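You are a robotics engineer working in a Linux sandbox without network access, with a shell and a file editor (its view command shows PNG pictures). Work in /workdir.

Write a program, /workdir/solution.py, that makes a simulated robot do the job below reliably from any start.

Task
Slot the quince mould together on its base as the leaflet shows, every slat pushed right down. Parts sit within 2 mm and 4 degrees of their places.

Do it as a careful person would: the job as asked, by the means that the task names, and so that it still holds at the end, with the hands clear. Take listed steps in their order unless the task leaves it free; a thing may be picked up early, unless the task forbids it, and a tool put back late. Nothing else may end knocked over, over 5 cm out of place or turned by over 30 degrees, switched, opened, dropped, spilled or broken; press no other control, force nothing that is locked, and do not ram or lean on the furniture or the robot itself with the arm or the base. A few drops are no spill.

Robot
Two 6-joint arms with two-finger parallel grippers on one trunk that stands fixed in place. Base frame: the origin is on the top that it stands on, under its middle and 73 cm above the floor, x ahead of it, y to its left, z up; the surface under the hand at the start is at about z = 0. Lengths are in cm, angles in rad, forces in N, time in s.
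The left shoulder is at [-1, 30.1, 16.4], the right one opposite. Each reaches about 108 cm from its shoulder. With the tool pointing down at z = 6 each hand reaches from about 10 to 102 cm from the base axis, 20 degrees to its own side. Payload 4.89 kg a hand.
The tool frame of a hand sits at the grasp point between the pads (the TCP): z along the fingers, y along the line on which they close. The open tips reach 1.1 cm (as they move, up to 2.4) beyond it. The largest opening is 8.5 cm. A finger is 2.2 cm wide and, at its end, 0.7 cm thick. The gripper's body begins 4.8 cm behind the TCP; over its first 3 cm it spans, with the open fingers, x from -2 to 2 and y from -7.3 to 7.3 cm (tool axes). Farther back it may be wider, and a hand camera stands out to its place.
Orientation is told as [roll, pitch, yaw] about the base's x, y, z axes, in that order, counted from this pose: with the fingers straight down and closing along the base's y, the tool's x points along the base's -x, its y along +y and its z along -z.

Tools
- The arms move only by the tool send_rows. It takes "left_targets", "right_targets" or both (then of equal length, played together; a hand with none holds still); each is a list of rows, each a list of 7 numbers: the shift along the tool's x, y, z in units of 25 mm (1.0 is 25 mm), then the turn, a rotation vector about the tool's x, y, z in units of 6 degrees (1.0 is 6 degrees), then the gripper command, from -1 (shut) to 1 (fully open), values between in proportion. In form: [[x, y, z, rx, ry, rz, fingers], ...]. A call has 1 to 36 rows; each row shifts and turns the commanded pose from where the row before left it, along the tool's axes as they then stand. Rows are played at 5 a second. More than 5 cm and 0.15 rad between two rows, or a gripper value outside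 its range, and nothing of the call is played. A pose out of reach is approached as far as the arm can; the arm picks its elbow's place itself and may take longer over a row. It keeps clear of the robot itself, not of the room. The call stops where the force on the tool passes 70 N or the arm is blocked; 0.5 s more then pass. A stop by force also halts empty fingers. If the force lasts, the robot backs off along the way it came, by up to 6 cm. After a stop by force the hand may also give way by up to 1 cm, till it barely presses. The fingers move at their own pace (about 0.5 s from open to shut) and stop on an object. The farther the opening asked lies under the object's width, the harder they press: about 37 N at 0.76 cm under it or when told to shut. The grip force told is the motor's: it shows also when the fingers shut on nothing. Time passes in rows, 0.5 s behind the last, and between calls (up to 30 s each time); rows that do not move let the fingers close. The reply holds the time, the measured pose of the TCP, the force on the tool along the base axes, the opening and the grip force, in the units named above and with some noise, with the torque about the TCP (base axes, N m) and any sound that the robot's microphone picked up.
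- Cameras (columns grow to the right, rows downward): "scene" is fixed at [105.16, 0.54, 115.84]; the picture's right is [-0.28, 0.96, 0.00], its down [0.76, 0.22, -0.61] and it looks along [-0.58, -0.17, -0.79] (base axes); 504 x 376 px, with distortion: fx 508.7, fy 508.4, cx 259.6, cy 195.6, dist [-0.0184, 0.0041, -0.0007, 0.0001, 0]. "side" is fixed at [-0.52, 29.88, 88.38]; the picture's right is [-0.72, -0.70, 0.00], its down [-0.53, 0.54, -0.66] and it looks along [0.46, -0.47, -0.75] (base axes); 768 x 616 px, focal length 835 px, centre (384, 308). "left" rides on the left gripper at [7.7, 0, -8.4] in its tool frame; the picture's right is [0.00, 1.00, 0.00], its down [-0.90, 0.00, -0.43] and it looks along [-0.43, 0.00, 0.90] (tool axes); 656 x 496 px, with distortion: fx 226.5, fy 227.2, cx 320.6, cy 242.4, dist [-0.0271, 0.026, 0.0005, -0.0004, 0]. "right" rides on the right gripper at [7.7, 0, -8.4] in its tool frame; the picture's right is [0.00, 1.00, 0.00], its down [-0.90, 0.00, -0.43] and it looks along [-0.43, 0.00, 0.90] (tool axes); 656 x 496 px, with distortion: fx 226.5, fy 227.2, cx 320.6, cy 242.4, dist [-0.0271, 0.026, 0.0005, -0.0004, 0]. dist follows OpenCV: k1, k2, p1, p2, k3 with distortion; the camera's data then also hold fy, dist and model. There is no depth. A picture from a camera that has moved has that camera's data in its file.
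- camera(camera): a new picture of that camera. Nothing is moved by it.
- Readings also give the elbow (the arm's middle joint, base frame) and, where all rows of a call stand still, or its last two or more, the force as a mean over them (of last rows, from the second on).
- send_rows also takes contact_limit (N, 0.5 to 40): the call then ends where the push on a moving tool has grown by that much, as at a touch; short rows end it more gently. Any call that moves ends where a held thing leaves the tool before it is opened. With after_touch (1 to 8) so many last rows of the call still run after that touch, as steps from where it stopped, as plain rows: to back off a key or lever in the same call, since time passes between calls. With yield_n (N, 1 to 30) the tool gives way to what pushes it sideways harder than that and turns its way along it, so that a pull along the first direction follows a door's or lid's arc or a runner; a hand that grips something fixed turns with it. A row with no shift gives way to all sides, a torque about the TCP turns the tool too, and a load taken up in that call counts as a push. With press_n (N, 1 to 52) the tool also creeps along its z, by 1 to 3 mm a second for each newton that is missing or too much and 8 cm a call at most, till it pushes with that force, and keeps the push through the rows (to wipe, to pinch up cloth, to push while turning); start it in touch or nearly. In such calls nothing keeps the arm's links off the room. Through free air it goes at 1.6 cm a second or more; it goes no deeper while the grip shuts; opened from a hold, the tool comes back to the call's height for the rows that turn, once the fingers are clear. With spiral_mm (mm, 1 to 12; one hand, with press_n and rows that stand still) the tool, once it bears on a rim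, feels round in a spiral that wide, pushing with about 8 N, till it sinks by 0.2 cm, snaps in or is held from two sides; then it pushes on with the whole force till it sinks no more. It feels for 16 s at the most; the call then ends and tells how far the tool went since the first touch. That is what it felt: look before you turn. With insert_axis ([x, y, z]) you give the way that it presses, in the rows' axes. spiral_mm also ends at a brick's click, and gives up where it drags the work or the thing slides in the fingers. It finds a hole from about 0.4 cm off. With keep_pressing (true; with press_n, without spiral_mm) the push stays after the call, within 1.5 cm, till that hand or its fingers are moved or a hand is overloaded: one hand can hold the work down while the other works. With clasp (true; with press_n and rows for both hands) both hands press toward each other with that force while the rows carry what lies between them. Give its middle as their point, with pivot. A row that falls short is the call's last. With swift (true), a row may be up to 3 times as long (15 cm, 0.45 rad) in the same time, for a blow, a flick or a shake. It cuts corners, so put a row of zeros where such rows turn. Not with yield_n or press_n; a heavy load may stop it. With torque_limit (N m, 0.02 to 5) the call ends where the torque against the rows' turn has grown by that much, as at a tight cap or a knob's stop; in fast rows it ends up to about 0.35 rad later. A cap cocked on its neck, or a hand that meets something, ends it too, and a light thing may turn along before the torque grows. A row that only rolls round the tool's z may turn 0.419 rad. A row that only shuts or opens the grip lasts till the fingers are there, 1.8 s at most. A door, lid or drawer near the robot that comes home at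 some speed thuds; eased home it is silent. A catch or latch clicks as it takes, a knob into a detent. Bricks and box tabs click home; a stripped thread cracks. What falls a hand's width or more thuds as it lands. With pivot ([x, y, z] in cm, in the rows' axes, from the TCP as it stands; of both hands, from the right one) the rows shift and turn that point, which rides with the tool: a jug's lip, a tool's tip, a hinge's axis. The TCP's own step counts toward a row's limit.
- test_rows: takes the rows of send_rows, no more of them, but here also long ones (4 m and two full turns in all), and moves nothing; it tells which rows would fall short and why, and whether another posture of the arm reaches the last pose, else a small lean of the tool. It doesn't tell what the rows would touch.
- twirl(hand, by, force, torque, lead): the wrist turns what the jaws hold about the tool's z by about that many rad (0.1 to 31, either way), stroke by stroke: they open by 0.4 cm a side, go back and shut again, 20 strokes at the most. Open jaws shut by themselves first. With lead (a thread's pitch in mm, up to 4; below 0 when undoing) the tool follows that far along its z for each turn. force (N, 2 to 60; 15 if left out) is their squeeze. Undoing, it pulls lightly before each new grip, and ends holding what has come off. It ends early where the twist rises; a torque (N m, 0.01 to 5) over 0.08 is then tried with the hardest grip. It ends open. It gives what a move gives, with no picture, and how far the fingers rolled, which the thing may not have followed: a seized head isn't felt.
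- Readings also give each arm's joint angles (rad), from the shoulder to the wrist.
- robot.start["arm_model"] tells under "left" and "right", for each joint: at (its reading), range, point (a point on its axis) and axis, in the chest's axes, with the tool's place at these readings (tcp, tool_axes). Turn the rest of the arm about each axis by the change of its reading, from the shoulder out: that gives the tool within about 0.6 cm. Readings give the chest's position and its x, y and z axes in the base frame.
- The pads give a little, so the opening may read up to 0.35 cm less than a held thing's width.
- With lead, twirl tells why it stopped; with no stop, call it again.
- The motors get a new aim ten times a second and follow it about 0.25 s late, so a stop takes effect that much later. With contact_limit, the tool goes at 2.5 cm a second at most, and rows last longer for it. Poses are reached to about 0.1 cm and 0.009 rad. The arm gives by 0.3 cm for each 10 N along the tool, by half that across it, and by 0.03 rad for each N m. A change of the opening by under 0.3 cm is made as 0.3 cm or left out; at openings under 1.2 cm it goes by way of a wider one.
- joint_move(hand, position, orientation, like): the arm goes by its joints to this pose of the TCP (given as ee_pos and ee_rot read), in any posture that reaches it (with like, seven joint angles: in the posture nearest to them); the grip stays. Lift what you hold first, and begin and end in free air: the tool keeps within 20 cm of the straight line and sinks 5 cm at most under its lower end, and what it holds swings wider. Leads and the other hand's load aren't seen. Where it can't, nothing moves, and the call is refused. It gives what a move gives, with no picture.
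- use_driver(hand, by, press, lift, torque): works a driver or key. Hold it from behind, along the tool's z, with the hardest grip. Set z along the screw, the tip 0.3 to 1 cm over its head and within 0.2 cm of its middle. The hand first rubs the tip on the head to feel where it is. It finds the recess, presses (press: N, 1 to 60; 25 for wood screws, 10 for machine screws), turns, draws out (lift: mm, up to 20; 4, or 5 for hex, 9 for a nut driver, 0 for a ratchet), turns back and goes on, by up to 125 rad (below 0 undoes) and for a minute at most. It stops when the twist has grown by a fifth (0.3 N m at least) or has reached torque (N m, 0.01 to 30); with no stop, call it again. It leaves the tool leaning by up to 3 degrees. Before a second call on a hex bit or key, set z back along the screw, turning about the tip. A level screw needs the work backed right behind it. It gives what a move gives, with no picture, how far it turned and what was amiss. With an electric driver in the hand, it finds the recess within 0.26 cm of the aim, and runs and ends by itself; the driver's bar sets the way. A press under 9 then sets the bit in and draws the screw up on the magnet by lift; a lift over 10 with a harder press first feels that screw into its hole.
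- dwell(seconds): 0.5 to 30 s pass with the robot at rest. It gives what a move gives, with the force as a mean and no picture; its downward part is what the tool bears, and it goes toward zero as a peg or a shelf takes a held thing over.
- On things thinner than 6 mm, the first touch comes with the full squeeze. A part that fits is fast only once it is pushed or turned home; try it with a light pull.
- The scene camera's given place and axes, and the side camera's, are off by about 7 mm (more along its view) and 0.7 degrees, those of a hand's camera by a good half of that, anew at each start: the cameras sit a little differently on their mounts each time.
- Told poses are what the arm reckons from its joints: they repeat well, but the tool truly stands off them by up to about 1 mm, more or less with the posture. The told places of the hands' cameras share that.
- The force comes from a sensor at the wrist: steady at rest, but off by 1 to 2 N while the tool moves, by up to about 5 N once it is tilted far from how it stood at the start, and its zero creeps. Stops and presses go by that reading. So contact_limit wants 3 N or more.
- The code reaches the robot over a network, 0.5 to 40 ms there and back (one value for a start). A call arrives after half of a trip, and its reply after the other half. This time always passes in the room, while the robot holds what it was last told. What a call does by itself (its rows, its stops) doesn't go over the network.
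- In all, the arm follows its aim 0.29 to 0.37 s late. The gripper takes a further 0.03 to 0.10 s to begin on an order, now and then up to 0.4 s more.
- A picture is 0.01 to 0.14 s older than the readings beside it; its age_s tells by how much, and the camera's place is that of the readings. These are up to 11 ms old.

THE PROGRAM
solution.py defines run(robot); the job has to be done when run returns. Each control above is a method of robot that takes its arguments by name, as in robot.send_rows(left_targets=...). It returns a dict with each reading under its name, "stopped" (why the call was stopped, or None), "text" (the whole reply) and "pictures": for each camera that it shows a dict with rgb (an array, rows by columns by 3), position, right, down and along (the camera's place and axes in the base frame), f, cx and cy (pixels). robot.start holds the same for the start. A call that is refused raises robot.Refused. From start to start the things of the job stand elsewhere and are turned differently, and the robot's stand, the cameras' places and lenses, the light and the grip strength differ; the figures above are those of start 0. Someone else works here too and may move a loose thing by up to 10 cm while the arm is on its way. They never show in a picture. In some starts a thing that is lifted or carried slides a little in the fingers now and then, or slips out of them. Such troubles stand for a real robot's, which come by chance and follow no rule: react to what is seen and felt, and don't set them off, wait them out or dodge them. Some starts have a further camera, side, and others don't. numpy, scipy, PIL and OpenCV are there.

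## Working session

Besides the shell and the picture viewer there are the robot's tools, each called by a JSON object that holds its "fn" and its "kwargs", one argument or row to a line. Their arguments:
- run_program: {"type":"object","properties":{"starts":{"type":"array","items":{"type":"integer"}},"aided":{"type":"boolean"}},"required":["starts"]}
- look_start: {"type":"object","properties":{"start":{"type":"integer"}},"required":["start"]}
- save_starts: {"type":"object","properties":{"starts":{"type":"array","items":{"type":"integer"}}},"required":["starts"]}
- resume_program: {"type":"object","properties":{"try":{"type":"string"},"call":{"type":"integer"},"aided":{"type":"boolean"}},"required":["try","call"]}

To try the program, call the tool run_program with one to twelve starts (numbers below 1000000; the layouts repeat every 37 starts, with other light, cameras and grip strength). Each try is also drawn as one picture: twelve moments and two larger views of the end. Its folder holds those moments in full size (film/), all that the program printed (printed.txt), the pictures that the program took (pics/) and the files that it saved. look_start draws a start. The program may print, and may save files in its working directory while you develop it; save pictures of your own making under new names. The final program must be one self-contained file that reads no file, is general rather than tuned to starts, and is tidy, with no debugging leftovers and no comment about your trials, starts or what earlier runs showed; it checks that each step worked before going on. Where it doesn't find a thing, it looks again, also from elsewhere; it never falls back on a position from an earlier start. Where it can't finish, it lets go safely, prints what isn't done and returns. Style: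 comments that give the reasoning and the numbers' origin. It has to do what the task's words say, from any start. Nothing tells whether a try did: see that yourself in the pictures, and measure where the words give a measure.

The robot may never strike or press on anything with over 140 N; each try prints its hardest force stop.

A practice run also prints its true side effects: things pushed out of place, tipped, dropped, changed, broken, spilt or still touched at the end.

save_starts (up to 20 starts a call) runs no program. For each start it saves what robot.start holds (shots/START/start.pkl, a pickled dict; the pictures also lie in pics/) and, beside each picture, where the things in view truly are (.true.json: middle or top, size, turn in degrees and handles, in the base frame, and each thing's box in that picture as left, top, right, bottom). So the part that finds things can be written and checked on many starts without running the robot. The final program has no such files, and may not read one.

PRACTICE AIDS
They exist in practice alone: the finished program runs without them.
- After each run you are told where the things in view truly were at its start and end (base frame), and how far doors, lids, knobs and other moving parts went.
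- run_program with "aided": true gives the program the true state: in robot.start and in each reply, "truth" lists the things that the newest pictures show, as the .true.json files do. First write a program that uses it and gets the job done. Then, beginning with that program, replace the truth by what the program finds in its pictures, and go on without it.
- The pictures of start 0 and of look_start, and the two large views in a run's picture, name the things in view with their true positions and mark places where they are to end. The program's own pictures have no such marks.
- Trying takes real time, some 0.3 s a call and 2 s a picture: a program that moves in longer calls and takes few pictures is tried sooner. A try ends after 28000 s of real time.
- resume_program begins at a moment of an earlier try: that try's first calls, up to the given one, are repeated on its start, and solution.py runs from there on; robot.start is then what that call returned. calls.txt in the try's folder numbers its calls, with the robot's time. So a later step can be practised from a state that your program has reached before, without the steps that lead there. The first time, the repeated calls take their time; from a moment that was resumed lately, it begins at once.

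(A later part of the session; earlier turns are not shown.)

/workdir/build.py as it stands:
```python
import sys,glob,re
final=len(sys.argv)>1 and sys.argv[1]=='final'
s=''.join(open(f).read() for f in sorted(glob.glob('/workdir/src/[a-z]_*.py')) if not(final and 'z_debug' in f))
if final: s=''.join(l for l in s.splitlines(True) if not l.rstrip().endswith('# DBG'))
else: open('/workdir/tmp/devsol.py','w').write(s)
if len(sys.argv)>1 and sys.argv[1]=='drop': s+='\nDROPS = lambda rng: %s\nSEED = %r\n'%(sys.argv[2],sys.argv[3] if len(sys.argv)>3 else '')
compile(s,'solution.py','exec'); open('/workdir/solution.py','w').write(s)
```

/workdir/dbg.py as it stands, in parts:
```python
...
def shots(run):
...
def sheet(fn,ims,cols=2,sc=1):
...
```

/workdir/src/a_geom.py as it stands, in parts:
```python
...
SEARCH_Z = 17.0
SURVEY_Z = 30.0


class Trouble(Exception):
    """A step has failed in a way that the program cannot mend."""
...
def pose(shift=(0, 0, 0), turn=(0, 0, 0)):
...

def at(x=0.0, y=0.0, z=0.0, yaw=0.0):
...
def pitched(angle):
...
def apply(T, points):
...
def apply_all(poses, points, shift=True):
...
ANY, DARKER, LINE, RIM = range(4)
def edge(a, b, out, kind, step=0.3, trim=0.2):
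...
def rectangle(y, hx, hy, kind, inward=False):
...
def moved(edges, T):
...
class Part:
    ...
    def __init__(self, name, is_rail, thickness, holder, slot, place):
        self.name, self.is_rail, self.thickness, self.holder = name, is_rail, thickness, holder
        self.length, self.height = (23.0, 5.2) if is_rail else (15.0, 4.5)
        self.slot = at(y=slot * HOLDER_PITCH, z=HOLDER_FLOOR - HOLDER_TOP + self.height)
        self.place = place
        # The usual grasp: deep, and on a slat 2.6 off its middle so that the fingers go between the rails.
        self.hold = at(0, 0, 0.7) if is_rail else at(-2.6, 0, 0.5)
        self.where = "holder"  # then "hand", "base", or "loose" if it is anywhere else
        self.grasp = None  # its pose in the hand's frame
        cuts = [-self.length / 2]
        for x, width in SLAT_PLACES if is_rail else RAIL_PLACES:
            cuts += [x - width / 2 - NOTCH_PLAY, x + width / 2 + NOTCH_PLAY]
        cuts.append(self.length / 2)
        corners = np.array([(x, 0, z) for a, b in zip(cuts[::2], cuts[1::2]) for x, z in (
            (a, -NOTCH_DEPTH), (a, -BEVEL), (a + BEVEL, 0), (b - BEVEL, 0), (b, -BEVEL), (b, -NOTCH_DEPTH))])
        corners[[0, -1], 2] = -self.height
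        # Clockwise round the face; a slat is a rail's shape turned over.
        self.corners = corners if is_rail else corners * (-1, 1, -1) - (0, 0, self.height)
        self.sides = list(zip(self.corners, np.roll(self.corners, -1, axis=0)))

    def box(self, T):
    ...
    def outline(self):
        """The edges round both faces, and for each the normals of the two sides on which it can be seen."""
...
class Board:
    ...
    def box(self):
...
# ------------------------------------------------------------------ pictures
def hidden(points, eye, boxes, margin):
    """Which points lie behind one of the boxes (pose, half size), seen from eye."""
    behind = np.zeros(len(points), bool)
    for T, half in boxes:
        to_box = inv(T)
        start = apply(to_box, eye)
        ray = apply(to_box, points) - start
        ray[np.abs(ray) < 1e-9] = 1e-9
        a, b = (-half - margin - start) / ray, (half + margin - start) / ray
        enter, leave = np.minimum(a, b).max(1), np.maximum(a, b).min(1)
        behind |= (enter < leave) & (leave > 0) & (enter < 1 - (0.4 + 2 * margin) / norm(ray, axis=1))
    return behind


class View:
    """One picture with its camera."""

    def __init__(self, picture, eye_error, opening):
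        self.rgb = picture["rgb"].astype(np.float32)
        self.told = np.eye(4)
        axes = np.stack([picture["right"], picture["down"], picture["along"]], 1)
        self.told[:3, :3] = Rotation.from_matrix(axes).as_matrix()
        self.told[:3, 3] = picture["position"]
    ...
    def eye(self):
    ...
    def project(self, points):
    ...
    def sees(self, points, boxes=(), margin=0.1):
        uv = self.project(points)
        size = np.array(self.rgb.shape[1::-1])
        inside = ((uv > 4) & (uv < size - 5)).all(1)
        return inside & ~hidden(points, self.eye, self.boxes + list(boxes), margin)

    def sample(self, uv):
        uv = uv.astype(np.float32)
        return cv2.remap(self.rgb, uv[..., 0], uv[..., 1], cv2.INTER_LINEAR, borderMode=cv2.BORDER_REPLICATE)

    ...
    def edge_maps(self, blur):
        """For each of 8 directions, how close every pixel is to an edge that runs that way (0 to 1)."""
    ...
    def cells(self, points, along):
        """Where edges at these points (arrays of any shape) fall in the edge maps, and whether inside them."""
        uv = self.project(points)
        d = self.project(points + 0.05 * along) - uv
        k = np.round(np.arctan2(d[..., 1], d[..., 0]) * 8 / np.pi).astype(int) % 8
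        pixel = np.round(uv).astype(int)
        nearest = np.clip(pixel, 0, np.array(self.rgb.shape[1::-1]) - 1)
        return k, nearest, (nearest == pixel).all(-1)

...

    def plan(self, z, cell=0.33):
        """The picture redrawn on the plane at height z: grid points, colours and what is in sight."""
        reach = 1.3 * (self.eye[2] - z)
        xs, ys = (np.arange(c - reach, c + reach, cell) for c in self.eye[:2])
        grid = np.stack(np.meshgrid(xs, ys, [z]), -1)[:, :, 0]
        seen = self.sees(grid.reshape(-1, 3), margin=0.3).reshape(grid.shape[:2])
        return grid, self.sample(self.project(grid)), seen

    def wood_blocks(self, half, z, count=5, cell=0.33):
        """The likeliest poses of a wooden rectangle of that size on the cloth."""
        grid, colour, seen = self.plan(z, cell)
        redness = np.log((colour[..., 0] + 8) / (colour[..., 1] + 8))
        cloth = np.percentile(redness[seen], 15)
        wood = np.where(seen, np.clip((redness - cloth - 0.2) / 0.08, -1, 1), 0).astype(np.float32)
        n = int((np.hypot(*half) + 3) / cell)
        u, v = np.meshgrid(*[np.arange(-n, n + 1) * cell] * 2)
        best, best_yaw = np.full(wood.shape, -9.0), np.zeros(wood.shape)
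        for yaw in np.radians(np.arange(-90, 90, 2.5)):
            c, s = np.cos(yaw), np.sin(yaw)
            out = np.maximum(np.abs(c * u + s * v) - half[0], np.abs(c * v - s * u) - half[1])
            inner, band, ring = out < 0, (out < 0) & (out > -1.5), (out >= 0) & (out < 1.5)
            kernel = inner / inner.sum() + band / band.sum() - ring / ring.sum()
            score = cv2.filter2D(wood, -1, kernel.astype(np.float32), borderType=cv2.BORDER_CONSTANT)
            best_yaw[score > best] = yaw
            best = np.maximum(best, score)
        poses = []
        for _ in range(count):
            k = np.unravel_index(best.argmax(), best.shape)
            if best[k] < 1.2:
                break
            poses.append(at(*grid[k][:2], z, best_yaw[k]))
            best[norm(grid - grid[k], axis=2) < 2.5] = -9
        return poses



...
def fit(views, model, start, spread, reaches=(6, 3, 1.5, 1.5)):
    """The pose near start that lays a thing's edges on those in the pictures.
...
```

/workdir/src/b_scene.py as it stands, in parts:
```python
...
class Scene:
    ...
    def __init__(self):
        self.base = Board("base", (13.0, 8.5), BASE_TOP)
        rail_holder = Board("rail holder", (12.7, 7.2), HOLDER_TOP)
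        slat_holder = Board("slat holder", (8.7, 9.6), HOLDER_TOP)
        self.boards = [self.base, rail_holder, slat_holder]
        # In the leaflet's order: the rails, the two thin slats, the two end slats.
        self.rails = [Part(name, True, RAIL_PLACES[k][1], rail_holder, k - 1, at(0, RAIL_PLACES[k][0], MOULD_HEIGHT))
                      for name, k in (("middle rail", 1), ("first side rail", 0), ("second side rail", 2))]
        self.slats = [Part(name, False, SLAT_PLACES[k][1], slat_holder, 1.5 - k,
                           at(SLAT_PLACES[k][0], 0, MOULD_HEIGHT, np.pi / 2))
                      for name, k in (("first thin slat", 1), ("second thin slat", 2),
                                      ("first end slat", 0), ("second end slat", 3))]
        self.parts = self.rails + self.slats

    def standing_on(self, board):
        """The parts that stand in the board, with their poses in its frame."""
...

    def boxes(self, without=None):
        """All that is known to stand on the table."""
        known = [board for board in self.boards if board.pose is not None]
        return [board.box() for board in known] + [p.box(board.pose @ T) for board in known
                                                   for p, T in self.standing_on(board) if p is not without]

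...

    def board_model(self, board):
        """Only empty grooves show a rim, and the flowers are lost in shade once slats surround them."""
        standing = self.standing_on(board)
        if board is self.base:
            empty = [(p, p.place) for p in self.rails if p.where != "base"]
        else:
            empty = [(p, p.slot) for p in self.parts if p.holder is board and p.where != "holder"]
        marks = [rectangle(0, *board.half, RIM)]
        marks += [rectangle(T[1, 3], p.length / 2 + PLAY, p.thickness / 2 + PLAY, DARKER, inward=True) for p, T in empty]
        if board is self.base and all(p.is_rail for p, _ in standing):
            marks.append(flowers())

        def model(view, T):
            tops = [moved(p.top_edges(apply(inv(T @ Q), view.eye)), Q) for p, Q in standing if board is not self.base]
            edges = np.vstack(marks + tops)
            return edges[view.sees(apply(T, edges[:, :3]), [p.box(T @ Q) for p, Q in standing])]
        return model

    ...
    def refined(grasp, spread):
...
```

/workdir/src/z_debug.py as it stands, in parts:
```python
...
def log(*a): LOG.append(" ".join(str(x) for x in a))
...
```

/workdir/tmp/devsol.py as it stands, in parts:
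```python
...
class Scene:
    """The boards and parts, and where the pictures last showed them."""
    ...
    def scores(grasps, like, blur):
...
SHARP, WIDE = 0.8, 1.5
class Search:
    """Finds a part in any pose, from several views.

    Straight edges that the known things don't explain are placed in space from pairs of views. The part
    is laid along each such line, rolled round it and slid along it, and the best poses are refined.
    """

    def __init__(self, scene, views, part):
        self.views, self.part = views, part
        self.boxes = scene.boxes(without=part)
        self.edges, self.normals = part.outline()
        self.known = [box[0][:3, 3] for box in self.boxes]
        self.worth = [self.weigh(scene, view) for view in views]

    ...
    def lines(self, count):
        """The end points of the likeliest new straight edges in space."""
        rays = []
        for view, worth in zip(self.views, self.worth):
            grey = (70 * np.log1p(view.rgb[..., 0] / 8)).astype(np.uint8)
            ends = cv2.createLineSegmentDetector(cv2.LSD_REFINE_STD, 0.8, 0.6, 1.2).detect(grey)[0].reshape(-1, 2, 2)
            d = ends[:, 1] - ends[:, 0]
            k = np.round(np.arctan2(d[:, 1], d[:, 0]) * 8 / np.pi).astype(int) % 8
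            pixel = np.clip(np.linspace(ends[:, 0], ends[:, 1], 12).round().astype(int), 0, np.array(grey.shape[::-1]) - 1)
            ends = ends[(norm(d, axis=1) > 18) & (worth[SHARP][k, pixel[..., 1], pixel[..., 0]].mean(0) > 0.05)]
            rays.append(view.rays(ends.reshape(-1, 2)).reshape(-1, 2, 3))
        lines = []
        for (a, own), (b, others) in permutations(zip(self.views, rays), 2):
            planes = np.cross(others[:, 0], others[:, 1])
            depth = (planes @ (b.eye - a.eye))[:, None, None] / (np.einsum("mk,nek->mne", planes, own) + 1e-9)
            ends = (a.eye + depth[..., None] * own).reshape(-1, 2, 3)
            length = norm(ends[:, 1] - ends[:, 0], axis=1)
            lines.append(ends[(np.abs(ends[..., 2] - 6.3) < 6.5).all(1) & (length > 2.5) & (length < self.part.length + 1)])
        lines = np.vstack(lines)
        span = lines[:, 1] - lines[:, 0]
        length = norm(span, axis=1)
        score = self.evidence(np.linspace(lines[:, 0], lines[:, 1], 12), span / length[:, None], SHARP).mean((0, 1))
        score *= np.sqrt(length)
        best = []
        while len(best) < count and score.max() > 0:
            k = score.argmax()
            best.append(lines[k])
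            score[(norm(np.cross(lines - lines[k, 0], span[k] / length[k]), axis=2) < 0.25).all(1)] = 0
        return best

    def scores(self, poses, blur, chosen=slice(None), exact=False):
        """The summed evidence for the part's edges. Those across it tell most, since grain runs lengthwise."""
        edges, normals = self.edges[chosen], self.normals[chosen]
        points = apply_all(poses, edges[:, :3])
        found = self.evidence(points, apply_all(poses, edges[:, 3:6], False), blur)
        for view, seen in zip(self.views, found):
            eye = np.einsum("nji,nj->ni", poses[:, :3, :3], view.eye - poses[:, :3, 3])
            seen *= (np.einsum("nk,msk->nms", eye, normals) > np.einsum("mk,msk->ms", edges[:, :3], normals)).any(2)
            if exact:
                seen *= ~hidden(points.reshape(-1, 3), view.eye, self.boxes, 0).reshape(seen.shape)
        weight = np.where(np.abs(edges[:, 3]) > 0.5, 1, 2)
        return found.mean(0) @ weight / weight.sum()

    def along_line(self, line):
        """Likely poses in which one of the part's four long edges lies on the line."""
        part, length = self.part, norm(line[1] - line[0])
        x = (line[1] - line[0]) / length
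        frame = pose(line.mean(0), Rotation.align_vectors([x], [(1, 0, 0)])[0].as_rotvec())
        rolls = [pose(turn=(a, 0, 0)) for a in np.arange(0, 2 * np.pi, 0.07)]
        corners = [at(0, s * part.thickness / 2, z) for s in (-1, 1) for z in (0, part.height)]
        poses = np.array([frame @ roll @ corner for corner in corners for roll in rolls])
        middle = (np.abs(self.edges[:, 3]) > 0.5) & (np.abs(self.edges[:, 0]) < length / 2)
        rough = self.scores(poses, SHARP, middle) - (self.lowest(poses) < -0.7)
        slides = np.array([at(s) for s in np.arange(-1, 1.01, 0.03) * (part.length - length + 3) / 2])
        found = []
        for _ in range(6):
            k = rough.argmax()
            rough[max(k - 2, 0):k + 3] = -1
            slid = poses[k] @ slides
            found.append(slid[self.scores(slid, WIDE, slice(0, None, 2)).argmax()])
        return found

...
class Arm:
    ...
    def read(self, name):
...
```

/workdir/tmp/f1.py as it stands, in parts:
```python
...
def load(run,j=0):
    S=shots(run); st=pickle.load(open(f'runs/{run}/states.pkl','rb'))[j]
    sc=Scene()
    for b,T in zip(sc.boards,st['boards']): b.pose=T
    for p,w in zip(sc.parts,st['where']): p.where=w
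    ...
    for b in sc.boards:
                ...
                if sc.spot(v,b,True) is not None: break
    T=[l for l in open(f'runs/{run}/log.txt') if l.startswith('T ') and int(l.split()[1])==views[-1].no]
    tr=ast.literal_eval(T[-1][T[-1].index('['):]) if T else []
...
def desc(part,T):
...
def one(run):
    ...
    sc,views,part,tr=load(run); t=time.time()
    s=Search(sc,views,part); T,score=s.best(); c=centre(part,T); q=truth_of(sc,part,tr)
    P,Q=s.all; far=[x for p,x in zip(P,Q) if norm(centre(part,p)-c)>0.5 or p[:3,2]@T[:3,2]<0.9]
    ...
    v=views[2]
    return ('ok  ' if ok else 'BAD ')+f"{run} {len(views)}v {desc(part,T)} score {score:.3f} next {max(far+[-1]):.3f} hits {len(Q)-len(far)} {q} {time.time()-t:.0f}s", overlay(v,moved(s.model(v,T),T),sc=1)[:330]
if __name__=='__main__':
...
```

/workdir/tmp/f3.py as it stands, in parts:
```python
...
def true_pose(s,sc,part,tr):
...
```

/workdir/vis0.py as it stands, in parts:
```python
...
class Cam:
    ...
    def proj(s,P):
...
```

View /workdir/tmp/a.png

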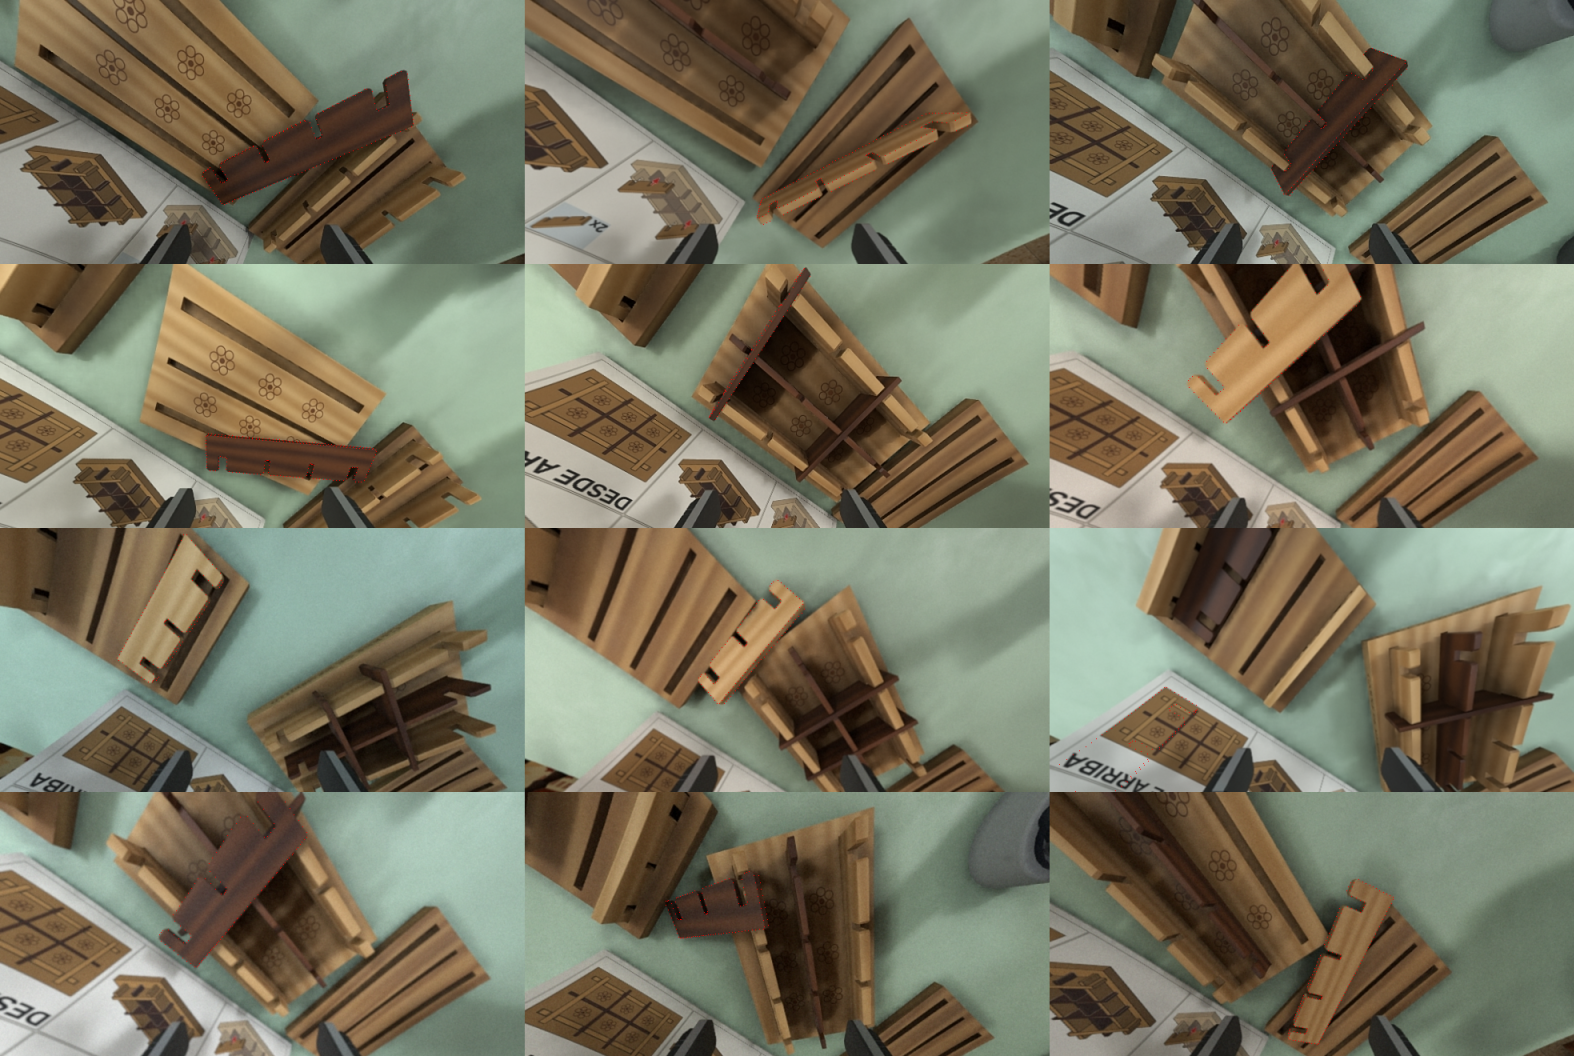

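```bash
cd /workdir && cat > tmp/f4.py <<'E'
from f3 import *
for run in sys.argv[1:]:
    sc,views,part,tr=load(run); s=Search(sc,views,part)
    T,q=true_pose(s,sc,part,tr); T=fit(views,s.model,T,[0.5,0.5,0.5,0.2,0.1,0.1],(2.5,1.5)).pose
    print(run,q,desc(part,T),'sharp %.3f wide %.3f'%(s.scores(T[None],SHARP,exact=True)[0],s.scores(T[None],WIDE,exact=True)[0]))
    for i,l in enumerate(s.lines(150)):
        p=apply(inv(T),l); 
        for y in (-1,1):
            for z in (0,-part.height):
                if (np.hypot(p[:,1]-y*part.thickness/2,p[:,2]-z)<0.35).all() and np.abs(p[:,0]).max()<part.length/2+1:
                    P=np.array(s.along_line(l)); d=[min(np.abs(apply(inv(T)@Q@F,part.corners)-part.corners).max() for F in (np.eye(4),at(yaw=np.pi)@np.diag([1,1,1,1]))) for Q in P]
                    k=int(np.argmin(d)); print('  line',i,'len %.1f'%norm(l[1]-l[0]),(y,z),'best dist %.2f rank %d wide %.3f'%(d[k],k,s.scores(P[k:k+1],WIDE,exact=True)[0]))
E
python3 tmp/f4.py 013_start6 012_start18 012_start20 012_start26 012_start32 012_start36 013_start8 | head -70; python3 tmp/f3.py 013_start6 012_start20 012_start26
```

```text
013_start6 ('thin slat', [32.0, -40.7, 2.1], -1.0, 90) [ 31.98 -40.63   1.99] yaw -2 tilt 90 sharp 0.115 wide 0.165
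  line 57 len 4.2 (1, 0) best dist 0.27 rank 2 wide 0.157
  line 87 len 4.2 (1, -4.5) best dist 0.40 rank 1 wide 0.133
  line 88 len 4.0 (1, -4.5) best dist 0.23 rank 1 wide 0.162
  line 92 len 4.1 (1, -4.5) best dist 0.48 rank 2 wide 0.119
012_start18 ('middle rail', [27.8, -11.8, 4.9], 85.0, 2) [ 27.82 -11.84   4.8 ] yaw 85 tilt 1 sharp 0.055 wide 0.097
012_start20 ('middle rail', [32.6, -9.2, 4.9], -77.0, 2) [32.62 -9.26  4.7 ] yaw -77 tilt 1 sharp 0.042 wide 0.093
012_start26 ('middle rail', [32.7, 16.5, 3.4], 0.0, 0) [32.66 16.49  3.33] yaw -0 tilt 2 sharp 0.063 wide 0.095
  line 3 len 5.2 (-1, 0) best dist 0.88 rank 3 wide 0.023
  line 11 len 9.5 (-1, 0) best dist 3.52 rank 3 wide 0.015
  line 27 len 4.5 (-1, 0) best dist 3.28 rank 2 wide 0.017
012_start32 ('thin slat', [26.1, -12.9, 6.7], -50.0, 39) [ 26.03 -13.     6.51] yaw -50 tilt 39 sharp 0.127 wide 0.190
  line 123 len 3.2 (-1, 0) best dist 0.36 rank 1 wide 0.154
  line 129 len 3.9 (-1, 0) best dist 1.22 rank 0 wide 0.105
012_start36 ('middle rail', [32.0, 14.2, 2.8], 0.0, 69) [32.02 14.19  2.75] yaw -0 tilt 70 sharp 0.093 wide 0.120
  line 2 len 18.2 (1, -5.2) best dist 2.86 rank 2 wide 0.053
  line 11 len 18.8 (1, -5.2) best dist 3.15 rank 5 wide 0.038
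013_start8 ('thin slat', [27.2, -21.1, 4.4], -40.0, 90) [ 27.2  -21.09   4.42] yaw -40 tilt 89 sharp -0.131 wide -0.079
013_start6 ('thin slat', [32.0, -40.7, 2.1], -1.0, 90) [ 31.98 -40.63   1.99] yaw -2 tilt 90 [0.055 0.115]
012_start20 ('middle rail', [32.6, -9.2, 4.9], -77.0, 2) [32.62 -9.26  4.7 ] yaw -77 tilt 1 [0.018 0.042]
012_start26 ('middle rail', [32.7, 16.5, 3.4], 0.0, 0) [32.66 16.49  3.33] yaw -0 tilt 2 [0.013 0.063]
```

View /workdir/tmp/a.png

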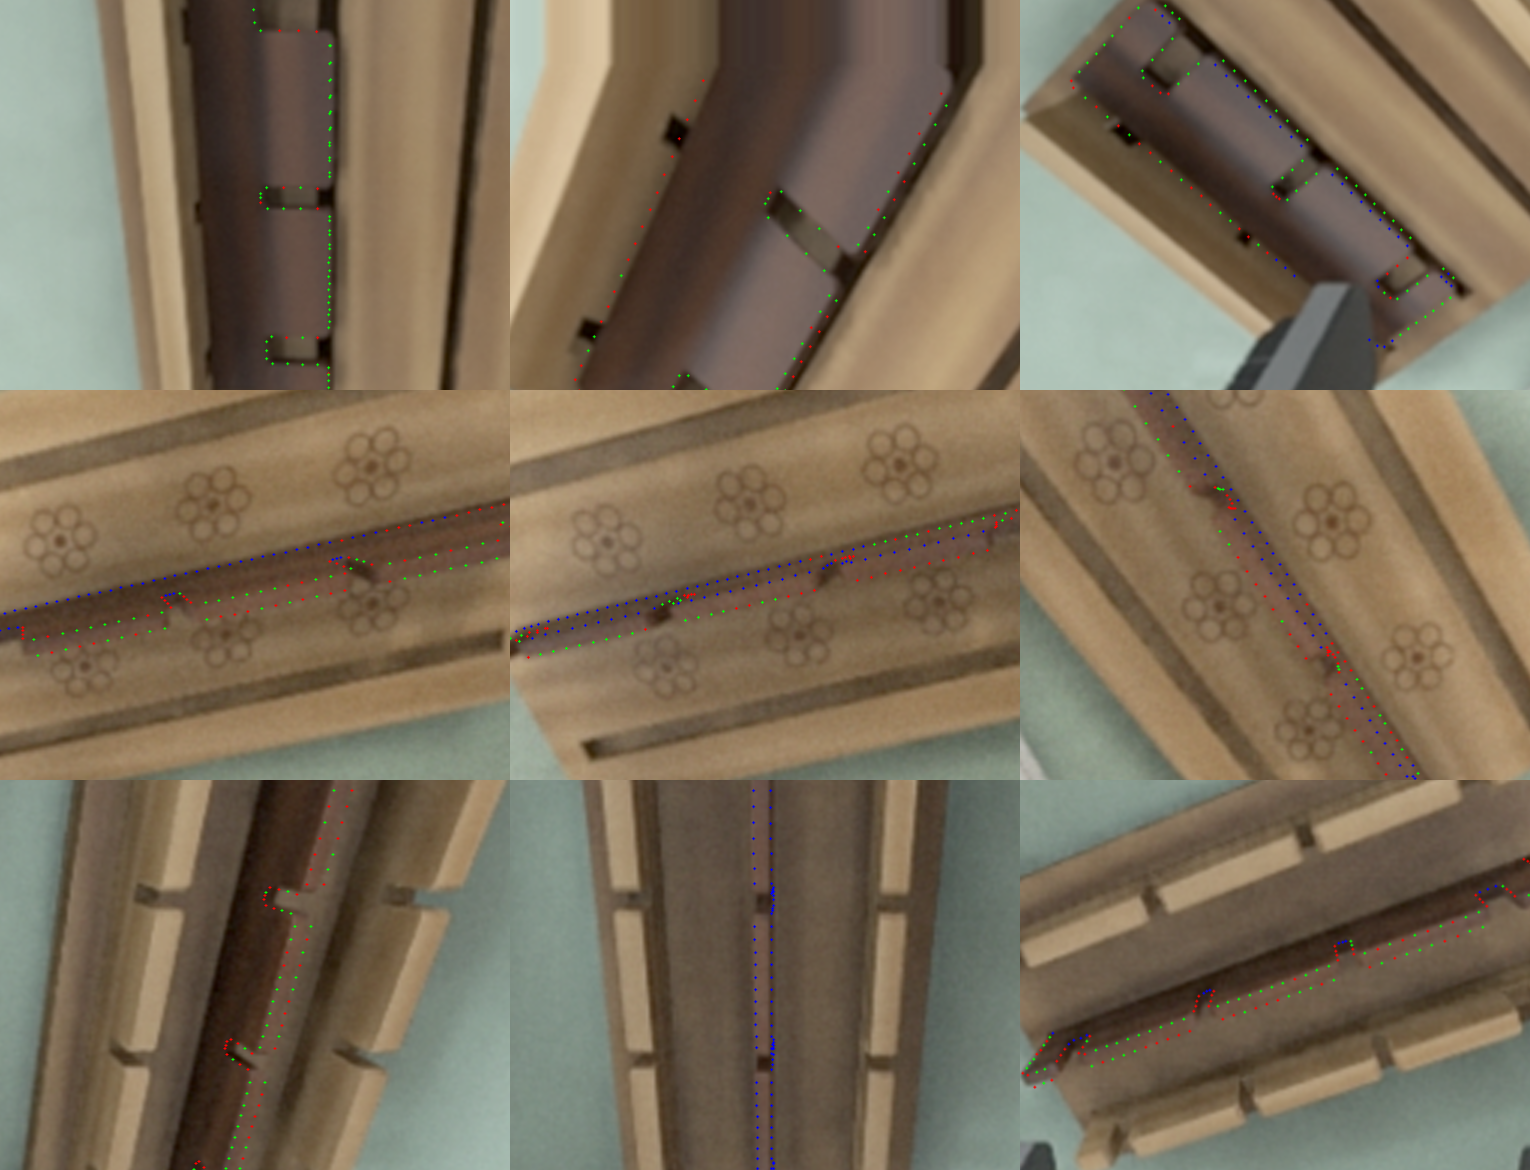

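```bash
cd /workdir && python3 - <<'E'
s=open('/workdir/src/a_geom.py').read()
old=s[s.index("def hidden("):s.index("class View:")]
new='''def free_path(eye, rays, boxes, margin):
    """How far each unit ray from eye gets before it meets one of the boxes (pose, half size)."""
    distance = np.full(len(rays), 1e3)
    for T, half in boxes:
        start, ray = apply(inv(T), eye), rays @ T[:3, :3] + 1e-12
        a, b = (-half - margin - start) / ray, (half + margin - start) / ray
        enter, leave = np.minimum(a, b).max(1), np.maximum(a, b).min(1)
        distance = np.where((enter < leave) & (leave > 0), np.minimum(distance, enter), distance)
    return distance


'''
s=s.replace(old,new)
s=s.replace('''        return inside & ~hidden(points, self.eye, self.boxes + list(boxes), margin)
''','''        distance = norm(points - self.eye, axis=1)
        free = free_path(self.eye, (points - self.eye) / distance[:, None], self.boxes + list(boxes), margin)
        return inside & (distance < free + 0.4 + 2 * margin)
''')
s=s.replace('''    def sample(self, uv):
        uv = uv.astype(np.float32)
        return cv2.remap(self.rgb, uv''','''    def sample(self, uv, image=None):
        uv, image = uv.astype(np.float32), self.rgb if image is None else image
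        return cv2.remap(image, uv''')
old=s[s.index("    def plan(self"):s.index("        n = int((np.hypot")]
new='''    def plan(self, z):
        """The picture redrawn on the plane at height z: grid points, their redness, and which are in sight."""
        reach = 1.3 * (self.eye[2] - z)
        xs, ys = (np.arange(c - reach, c + reach, CELL) for c in self.eye[:2])
        grid = np.stack(np.meshgrid(xs, ys, [z]), -1)[:, :, 0]
        seen = self.sees(grid.reshape(-1, 3), margin=0.3).reshape(grid.shape[:2])
        return grid, self.sample(self.project(grid), self.redness()), seen

    def wood_blocks(self, half, z, count=5):
        """The likeliest poses of a wooden rectangle of that size on the cloth."""
        grid, redness, seen = self.plan(z)
        wood = np.where(seen, np.clip((redness - WOOD) / 0.08, -1, 1), 0).astype(np.float32)
'''
s=s.replace(old,new).replace("/ cell)","/ CELL)").replace("* cell] * 2","* CELL] * 2")
s=s.replace("SURVEY_Z = 30.0\n","SURVEY_Z = 30.0\nWOOD = 0.2\nCELL = 0.33\n")
open('/workdir/src/a_geom.py','w').write(s)

s=open('/workdir/src/b_scene.py').read()
s=s.replace('''        self.parts = self.rails + self.slats
''','''        self.parts = self.rails + self.slats
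        self.leaflet = []
''')
old=s[s.index("    def boxes(self"):s.index("    def board_model(")]
new='''    def poses(self, without=None):
        """The parts on the table whose poses are known, with these."""
        poses = [(p, board.pose @ T) for board in self.boards if board.pose is not None for p, T in self.standing_on(board)]
        poses = [(p, T if p.seen is None else p.seen) for p, T in poses]
        poses += [(p, p.seen) for p in self.parts if p.where == "loose" and p.seen is not None]
        return [(p, T) for p, T in poses if p is not without]

    def boxes(self, without=None):
        """All that is known to stand on the table."""
        boards = [board.box() for board in self.boards if board.pose is not None]
        return self.leaflet + boards + [p.box(T) for p, T in self.poses(without)]

    def edges(self, view, without=None):
        """Points, close together, on all edges of known things that this view may show."""
        edges = [moved(p.outline()[0], T) for p, T in self.poses(without)]
        for board in self.boards:
            if board.pose is not None:
                edges.append(moved(self.board_model(board)(view, board.pose), board.pose))
                edges.append(moved(rectangle(0, *board.half, ANY), board.pose @ at(z=-board.top)))
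        edges = np.vstack(edges)
        edges = edges[view.sees(edges[:, :3], self.boxes(without), margin=0)]
        return np.vstack([edges + np.c_[s * edges[:, 3:6], np.zeros((len(edges), 7))] for s in (-0.15, 0, 0.15)])

    def spot_leaflet(self, views):
        """The leaflet faces the robot and leans back by 0.35 rad. Its foot is the nearest paper beyond the base."""
        paper = []
        for view in views:
            grid, redness, seen = view.plan(0)
            patches = seen & (np.abs(redness - 0.13) < 0.05) & (np.abs(grid - self.base.pose @ at(z=0)[:, 3:][:, 0][None, None, :3].sum() * 0) < 1e9).all(-1) if False else seen & (np.abs(redness - 0.13) < 0.05)
            paper.append(grid[cv2.erode(patches.astype(np.uint8), np.ones((3, 9)).T) > 0])
        paper = np.vstack(paper)
        paper = paper[(paper[:, 0] > self.base.pose[0, 3] + 6) & (np.abs(paper[:, 1] - self.base.pose[1, 3]) < 35)]
        if len(paper) > 200:
            foot = np.percentile(paper[:, 0], 1)
            right, left = np.percentile(paper[paper[:, 0] < foot + 2, 1], (1, 99))
            self.leaflet = [(at(foot - 1.2, (left + right) / 2) @ pitched(0.35) @ at(10, 0, 13), np.array([10, (left - right) / 2 + 3, 16]))]
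            log("leaflet", foot, right, left)  # DBG

'''
new=new.replace(new[new.index("            patches = "):new.index("            paper.append")],"            patches = seen & (np.abs(redness - 0.13) < 0.05)\n").replace("np.ones((3, 9)).T","np.ones((9, 3))")
s=s.replace(old,new)
open('/workdir/src/b_scene.py','w').write(s)
s=open('/workdir/src/a_geom.py').read()
s=s.replace('''        self.grasp = None  # its pose in the hand's frame
''','''        self.grasp = None  # its pose in the hand's frame
        self.seen = None  # its pose in the last search after a fall
''')
open('/workdir/src/a_geom.py','w').write(s)
E
cat > src/c_find.py <<'E'


# ------------------------------------------------------------------ finding a part that has fallen
SHARP, WIDE = 0.8, 1.5


class Search:
    """Finds a part in any pose, from several views.

    Straight edges that the known things don't explain are placed in space from pairs of views. The part
    is laid along each such line, rolled round it and slid along it, and the best poses are refined.
    """

    def __init__(self, scene, views, part):
        self.views, self.part = views, part
        self.boxes = scene.boxes(without=part)
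        self.edges, self.normals = part.outline()
        self.worth = [self.weigh(view, scene.edges(view, without=part)) for view in views]
        self.depth = [self.sight(view) for view in views]

    @staticmethod
    def weigh(view, known_edges):
        """What an edge of the part is worth at each pixel, for two blurs and 8 directions.

        That is 0.7 on a sharp edge, -0.3 on plain wood, -1 away from wood and 0 on a known thing's edge.
        """
        k, pixel, _ = view.cells(known_edges[:, :3], known_edges[:, 3:6])
        known = np.zeros((8, *view.rgb.shape[:2]), np.uint8)
        for dk in (-1, 0, 1):
            known[(k + dk) % 8, pixel[:, 1], pixel[:, 0]] = 1
        new = np.array([cv2.dilate(m, np.ones((3, 3))) == 0 for m in known])
        wood = cv2.dilate(view.redness(), np.ones((7, 7))) > WOOD
        return {blur: np.where(wood, new * (view.edge_maps(blur) - 0.3), -1) for blur in (SHARP, WIDE)}

    def sight(self, view):
        """How far each pixel sees before it meets the hand or a known thing."""
        v, u = np.indices(view.rgb.shape[:2])
        pixels = np.stack([u, v], -1)[::2, ::2]
        rays = view.rays(pixels.reshape(-1, 2) + 0.5)
        depth = np.minimum(free_path(view.eye, rays, self.boxes, 0), free_path(view.eye, rays, view.boxes, 0.3))
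        return depth.reshape(pixels.shape[:2])[v // 2, u // 2] + 0.4

    def evidence(self, points, along, blur):
        """The worth of edges at these points in each view. One seen end on, or hidden, tells nothing."""
        found = []
        for view, worth, depth in zip(self.views, self.worth, self.depth):
            k, pixel, inside = view.cells(points, along)
            u, v = pixel[..., 0], pixel[..., 1]
            distance = norm(points - view.eye, axis=-1)
            broadside = 1 - (np.sum((points - view.eye) * along, -1) / distance) ** 2
            found.append(worth[blur][k, v, u] * broadside * (inside & (distance < depth[v, u])))
        return np.array(found)

    def lines(self, count):
        """The end points of the likeliest new straight edges in space."""
        rays = []
        for view, worth in zip(self.views, self.worth):
            grey = (70 * np.log1p(view.rgb[..., 1] / 8)).astype(np.uint8)
            ends = cv2.createLineSegmentDetector(cv2.LSD_REFINE_STD, 0.8, 0.6, 1.0).detect(grey)[0].reshape(-1, 2, 2)
            ends = np.clip(ends, 0, np.array(grey.shape[::-1]) - 1)
            d = ends[:, 1] - ends[:, 0]
            u, v = np.linspace(ends[:, 0], ends[:, 1], 12).round().astype(int).transpose(2, 0, 1)
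            ends = ends[(norm(d, axis=1) > 18) & (worth[SHARP][direction(d), v, u].mean(0) > 0)]
            rays.append(view.rays(ends.reshape(-1, 2)).reshape(-1, 2, 3))
        lines = []
        for (a, own), (b, others) in permutations(zip(self.views, rays), 2):
            planes = np.cross(others[:, 0], others[:, 1])
            depth = (planes @ (b.eye - a.eye))[:, None, None] / (np.einsum("mk,nek->mne", planes, own) + 1e-9)
            ends = (a.eye + depth[..., None] * own).reshape(-1, 2, 3)
            length = norm(ends[:, 1] - ends[:, 0], axis=1)
            lines.append(ends[(np.abs(ends[..., 2] - 6.3) < 6.5).all(1) & (length > 2.5) & (length < self.part.length + 1)])
        lines = np.vstack(lines)
        span = lines[:, 1] - lines[:, 0]
        length = norm(span, axis=1)
        score = self.evidence(np.linspace(lines[:, 0], lines[:, 1], 12), span / length[:, None], SHARP).mean((0, 1))
        score *= np.sqrt(length)
        best = []
        while len(best) < count and score.max(initial=0) > 0:
            k = score.argmax()
            best.append(lines[k])
            near = norm(np.cross(lines - lines[k, 0], span[k] / length[k]), axis=2) < 0.25
            score[near.all(1)] = 0
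        return best

    def scores(self, poses, blur, chosen=slice(None)):
        """The mean evidence for the part's edges. Those across it count double, since grain runs lengthwise."""
        edges, normals = self.edges[chosen], self.normals[chosen]
        found = self.evidence(apply_all(poses, edges[:, :3]), apply_all(poses, edges[:, 3:6], False), blur)
        for view, seen in zip(self.views, found):
            eyes = apply_all(inv(poses), view.eye[None])[:, 0]
            seen *= (np.einsum("nk,msk->nms", eyes, normals) > np.einsum("mk,msk->ms", edges[:, :3], normals)).any(2)
        weight = np.where(np.abs(edges[:, 3]) > 0.5, 1, 2)
        return found.mean(0) @ weight / weight.sum() - (apply_all(poses, self.part.corners)[..., 2].min(1) < -0.7)

    def along_line(self, line):
        """Likely poses in which one of the part's four long edges lies on the line."""
        part, length = self.part, norm(line[1] - line[0])
        frame = pose(line.mean(0), Rotation.align_vectors([line[1] - line[0]], [(1, 0, 0)])[0].as_rotvec())
        rolls = np.array([pose(turn=(a, 0, 0)) for a in np.arange(0, 2 * np.pi, 0.07)])
        poses = np.vstack([frame @ rolls @ at(0, s * part.thickness / 2, z) for s in (-1, 1) for z in (0, part.height)])
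        beside = (np.abs(self.edges[:, 3]) > 0.5) & (np.abs(self.edges[:, 0]) < length / 2)
        rough = self.scores(poses, SHARP, np.flatnonzero(beside)[::3 if length > 8 else 1])
        room = (part.length - length + 3) / 2
        slides = np.array([at(s) for s in np.arange(-room, room, 0.3)])
        found = []
        for _ in range(6):
            k = rough.argmax()
            rough[max(k - 2, 0):k + 3] = -2
            slid = poses[k] @ slides
            found.append(slid[self.scores(slid, WIDE, slice(0, None, 3)).argmax()])
        return found

    def model(self, view, T):
        eye = apply(inv(T), view.eye)
        edges = self.edges[(np.einsum("mk,msk->ms", eye - self.edges[:, :3], self.normals) > 0).any(1)]
        return edges[view.sees(apply(T, edges[:, :3]), self.boxes, margin=0)]

    def best(self, guesses):
        """The part's likeliest pose and its score."""
        poses = np.array([*guesses, *(T for line in self.lines(100) for T in self.along_line(line))])
        rough = self.scores(poses, WIDE)
        tops = apply_all(poses, np.array([(0, 0, 0), (0, 0, -self.part.height)]))
        starts = list(guesses)
        for _ in range(20):
            starts.append(poses[rough.argmax()])
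            rough[(norm(tops - tops[rough.argmax()], axis=2) < 0.3).all(1)] = -2
        poses = np.array([fit(self.views, self.model, T, [0.5, 0.5, 0.5, 0.2, 0.1, 0.1], (4, 2.5, 1.5)).pose for T in starts])
        scores = self.scores(poses, SHARP)
        self.all = poses, scores  # DBG
        return poses[scores.argmax()], scores.max()
E
python3 - <<'E'
s=open('/workdir/src/a_geom.py').read()
s=s.replace('''        d = self.project(points + 0.05 * along) - uv
        k = np.round(np.arctan2(d[..., 1], d[..., 0]) * 8 / np.pi).astype(int) % 8
''','''        k = direction(self.project(points + 0.05 * along) - uv)
''')
s=s.replace('''class View:''','''def direction(d):
    """Which of 8 directions, 22.5 degrees apart, a line along d in a picture has."""
    return np.round(np.arctan2(d[..., 1], d[..., 0]) * 8 / np.pi).astype(int) % 8


class View:''')
open('/workdir/src/a_geom.py','w').write(s)
s=open('/workdir/tmp/f1.py').read()
s=s.replace("    T=[l for l in open","    sc.spot_leaflet(views)\n    T=[l for l in open")
s=s.replace("T,score=s.best();","T,score=s.best([B@Q@at(z=h) for B,Q in ((sc.base.pose,part.place),(part.holder.pose,part.slot)) for h in (0,0.5)]);")
s=s.replace('''{q} {time.time()-t:.0f}s"''','''{q[1:]} {time.time()-t:.0f}s {[l[8:12]+' '+str([round(float(x)) for x in l.split()[2:]]) for l in D.LOG if 'leaflet' in l][-1:]} {[(round(z[1][0]-9.6,1),z[1][1]) for z in tr if 'leaf' in z[0]]}"''')
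open('/workdir/tmp/f1.py','w').write(s)
E
sed -i 's/,exact=True//g' tmp/f3.py tmp/f4.py; python3 build.py && OMP_NUM_THREADS=1 python3 tmp/f1.py $(cd runs; ls -d 012_* 013_*) | sed 's/_start/_/'
```

```text
ok  012_18 5v [ 27.83 -11.84   4.76] yaw 85 tilt 1 score 0.034 next 0.028 hits 6 ([27.8, -11.8, 4.9], 85.0, 2) 12s ['41.5 [-30, 10]'] [(40.9, -10.0)]
ok  012_19 5v [42.7  -2.48  3.07] yaw 56 tilt 89 score 0.194 next -0.043 hits 20 ([42.7, -2.5, 3.1], 55.0, 90) 11s ['52.3 [-40, 0]'] [(51.6, -19.5)]
BAD 012_20 5v [32.62 -9.48  4.65] yaw -76 tilt 2 score 0.020 next 0.018 hits 2 ([32.6, -9.2, 4.9], -77.0, 2) 12s ['47.3 [-25, 15]'] [(46.7, -5.3)]
BAD 012_21 5v [ 32.43 -28.5    3.04] yaw -3 tilt 7 score 0.112 next 0.108 hits 14 ([32.5, -28.1, 3.1], -3.0, 0) 8s ['46.4 [-30, 11]'] [(45.9, -10.0)]
ok  012_22 5v [27.53 18.5   2.76] yaw 0 tilt 68 score 0.078 next 0.039 hits 15 ([27.6, 18.5, 2.8], 0.0, 69) 11s ['41.6 [-30, 10]'] [(40.9, -10.0)]
ok  012_23 5v [ 32.08 -15.62   7.07] yaw 4 tilt 1 score 0.117 next 0.090 hits 9 ([32.1, -15.5, 7.1], 4.0, 0) 7s ['47.1 [-32, 8]'] [(46.6, -11.8)]
ok  012_24 5v [32.8  21.24  3.44] yaw 0 tilt 2 score 0.070 next 0.054 hits 9 ([32.8, 21.2, 3.4], 0.0, 0) 11s ['46.5 [-30, 9]'] [(45.9, -10.0)]
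ok  012_25 5v [30.71 -6.61  7.07] yaw 14 tilt 4 score 0.111 next 0.088 hits 10 ([30.7, -6.6, 7.1], 15.0, 0) 7s ['46.5 [-30, 10]'] [(45.9, -10.0)]
ok  012_26 5v [32.66 16.48  3.33] yaw -0 tilt 2 score 0.052 next 0.037 hits 3 ([32.7, 16.5, 3.4], 0.0, 0) 11s ['46.6 [-32, 8]'] [(45.9, -11.5)]
ok  012_30 5v [ 33.92 -30.02   3.03] yaw -13 tilt 1 score 0.082 next 0.069 hits 10 ([34.0, -29.9, 3.1], -13.0, 0) 8s ['46.4 [-29, 10]'] [(45.9, -10.0)]
ok  012_32 5v [ 26.01 -13.     6.49] yaw -50 tilt 39 score 0.091 next 0.044 hits 6 ([26.1, -12.9, 6.7], -50.0, 39) 8s ['47.3 [-30, 10]'] [(46.7, -10.3)]
BAD 012_36 5v [32.04 13.43  2.56] yaw -0 tilt 98 score 0.047 next 0.046 hits 7 ([32.0, 14.2, 2.8], 0.0, 69) 10s ['46.5 [-32, 9]'] [(45.9, -10.0)]
ok  013_0 6v [31.97  4.92  4.55] yaw -22 tilt 90 score 0.166 next 0.059 hits 16 ([31.9, 4.9, 4.6], -21.0, 90) 14s ['46.4 [-27, 10]'] [(45.9, -10.0)]
ok  013_1 6v [33.98 14.81  4.35] yaw -20 tilt 1 score 0.095 next 0.077 hits 10 ([33.9, 14.8, 4.4], -20.0, 0) 13s ['47.3 [-33, 7]'] [(46.6, -12.1)]
ok  013_10 6v [22.85 -8.76  6.7 ] yaw -1 tilt 34 score 0.104 next 0.067 hits 11 ([22.9, -8.7, 6.7], -1.0, 35) 10s ['36.8 [-34, 7]'] [(36.5, -13.7)]
ok  013_11 6v [33.88 -0.64  2.87] yaw -56 tilt 90 score 0.161 next 0.051 hits 14 ([33.9, -0.6, 2.9], -56.0, 90) 13s ['46.8 [-35, 5]'] [(46.2, -15.4)]
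ok  013_2 6v [ 34.44 -15.5    4.82] yaw 1 tilt 11 score 0.091 next 0.074 hits 8 ([34.5, -15.6, 4.9], 1.0, 11) 10s ['46.6 [-30, 12]'] [(46.1, -9.3)]
ok  013_3 6v [ 37.14 -12.02   7.59] yaw -12 tilt 91 score 0.190 next 0.079 hits 12 ([37.1, -11.9, 7.6], -12.0, 90) 10s ['52.3 [-29, 12]'] [(51.7, -8.5)]
ok  013_4 6v [ 34.5  -31.87   2.35] yaw -3 tilt 90 score 0.178 next 0.069 hits 17 ([34.6, -31.8, 2.3], -2.0, 90) 9s ['46.7 [-32, 8]'] [(46.3, -12.0)]
ok  013_5 6v [ 34.56 -25.48   2.27] yaw -3 tilt 62 score 0.142 next 0.065 hits 13 ([34.4, -25.5, 2.3], -3.0, 61) 9s ['51.7 [-30, 9]'] [(50.9, -10.0)]
ok  013_6 6v [ 31.97 -40.62   2.01] yaw -1 tilt 90 score 0.098 next 0.038 hits 8 ([32.0, -40.7, 2.1], -1.0, 90) 9s ['46.4 [-41, 0]'] [(45.9, -20.7)]
ok  013_7 6v [34.38 -9.93  7.33] yaw -3 tilt 90 score 0.136 next 0.042 hits 7 ([34.5, -10.0, 7.4], -3.0, 90) 9s ['47.1 [-29, 12]'] [(46.7, -8.7)]
ok  013_8 6v [ 27.19 -21.24   4.36] yaw -40 tilt 90 score 0.132 next 0.078 hits 1 ([27.2, -21.1, 4.4], -40.0, 90) 9s ['42.5 [-30, 10]'] [(41.8, -9.9)]
ok  013_9 6v [36.26 10.84  2.72] yaw 20 tilt 80 score 0.204 next 0.083 hits 16 ([36.3, 10.9, 2.7], 20.0, 80) 12s ['52.5 [-22, 10]'] [(51.8, -10.0)]
```

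```bash
cd /workdir
cat > tmp/g1.py <<'E'
from f1 import *
import json,itertools
def tip(w): return np.sqrt(5.72**2-(w/2-0.55)**2)-3.28
def boxes(w):
    B=[]
    for s in (-1,1):
        for x,y,lo,hi in ((1.1,0.8,0,1.8),(1.1,1.5,1.8,3.8),(1.9,3.2,3.8,6.2)):
            B.append((at(0,s*(w+y)/2,(lo+hi)/2-tip(w)),np.array([x,y/2,(hi-lo)/2])))
    B.append((at(z=6.4),np.array([2,6.1+0.15*w,1.8])))
    B.append((at(z=10),np.array([3.5,4,3.5])))
    return B
def draw(im,proj,B,sc):
    for k,(T,h) in enumerate(B):
        C=np.array(list(itertools.product((-1,1),repeat=3)))
        for a in C:
            for b in C:
                if (a!=b).sum()==1 and a.sum()<b.sum():
                    uv=proj(apply(T,np.linspace(a*h,b*h,12)))*sc
                    cv2.polylines(im,[uv.round().astype(np.int32)],False,[(255,0,0),(0,255,0),(255,255,0)][k%3],1)
S=shots('013_start4'); ims=[]
for v in (S[-1],[v for v in S if 2<v.w<3.2][0]):
    im=cv2.resize((255*(v.rgb/255)**0.5).astype(np.uint8),None,fx=2,fy=2); draw(im,v.project,[(v.hand@T,h) for T,h in boxes(v.w)[:6]],2); ims.append(im[400:,200:1112])
st=pickle.load(open('shots/0/start.pkl','rb')); p=st['pictures']['side']; v=View(p,None,8.5); H=View(st['pictures']['left'],None,8.5).hand
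im=cv2.resize((255*(v.rgb/255)**0.5).astype(np.uint8),None,fx=2,fy=2); draw(im,v.project,[(H@T,h) for T,h in boxes(8.5)+[(at(-6,0,9.5),np.array([4.5,3,2.5]))]],2)
c=(v.project(H[:3,3]+(0,0,6))*2).astype(int); ims.append(cv2.getRectSubPix(im,(912,592),tuple(map(float,c))))
H=View(st['pictures']['right'],None,8.5).hand
im=cv2.resize((255*(v.rgb/255)**0.5).astype(np.uint8),None,fx=4,fy=4,interpolation=cv2.INTER_CUBIC); draw(im,v.project,[(H@T,h) for T,h in boxes(8.5)+[(at(-6,0,9.5),np.array([4.5,3,2.5]))]],4)
c=(v.project(H[:3,3]+(0,0,6))*4).astype(int); ims.append(cv2.getRectSubPix(im,(912,592),tuple(map(float,c))))
sheet('tmp/a.png',ims,2,0.85)
print(st['arm_model']['left'] if isinstance(st['arm_model']['left'],list) else {k:str(x)[:700] for k,x in st['arm_model']['left'].items()})
E
python3 tmp/g1.py
```

```text
{'at': '[0.53093, 0.16424, 0.0, 1.5146, 1.67988, 1.57027, 0.5311]', 'range': '[[-2.96706, 2.96706], [-1.65806, 1.95477], [0.0, 0.0], [0.03491, 2.86234], [-1.15192, 4.76475], [-2.96706, 2.96706], [-3.05433, 3.05433]]', 'point': '[[6.0, 42.0, 0.0], [-0.99, 30.1, 0.0], [-0.99, 30.1, 0.0], [11.64, 37.88, 41.93], [45.24, 18.15, 37.71], [38.81, 7.19, 37.71], [47.44, 2.12, 27.72]]', 'axis': '[[0.0, 0.0, -1.0], [0.5063, 0.8623, 0.0], [0.0, 0.0, 0.0], [0.5063, 0.8623, 0.0], [-0.5063, -0.8623, 0.0], [0.8623, -0.5063, 0.0012], [-0.0008, 0.001, 1.0]]', 'slides': '[False, False, False, False, False, False, False]', 'tcp': '[47.46, 2.11, 13.52]', 'tool_axes': '[[-1.0, -0.0002, -0.0008], [-0.0002, 1.0, -0.001], [0.0008, -0.001, -1.0]]'}
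```

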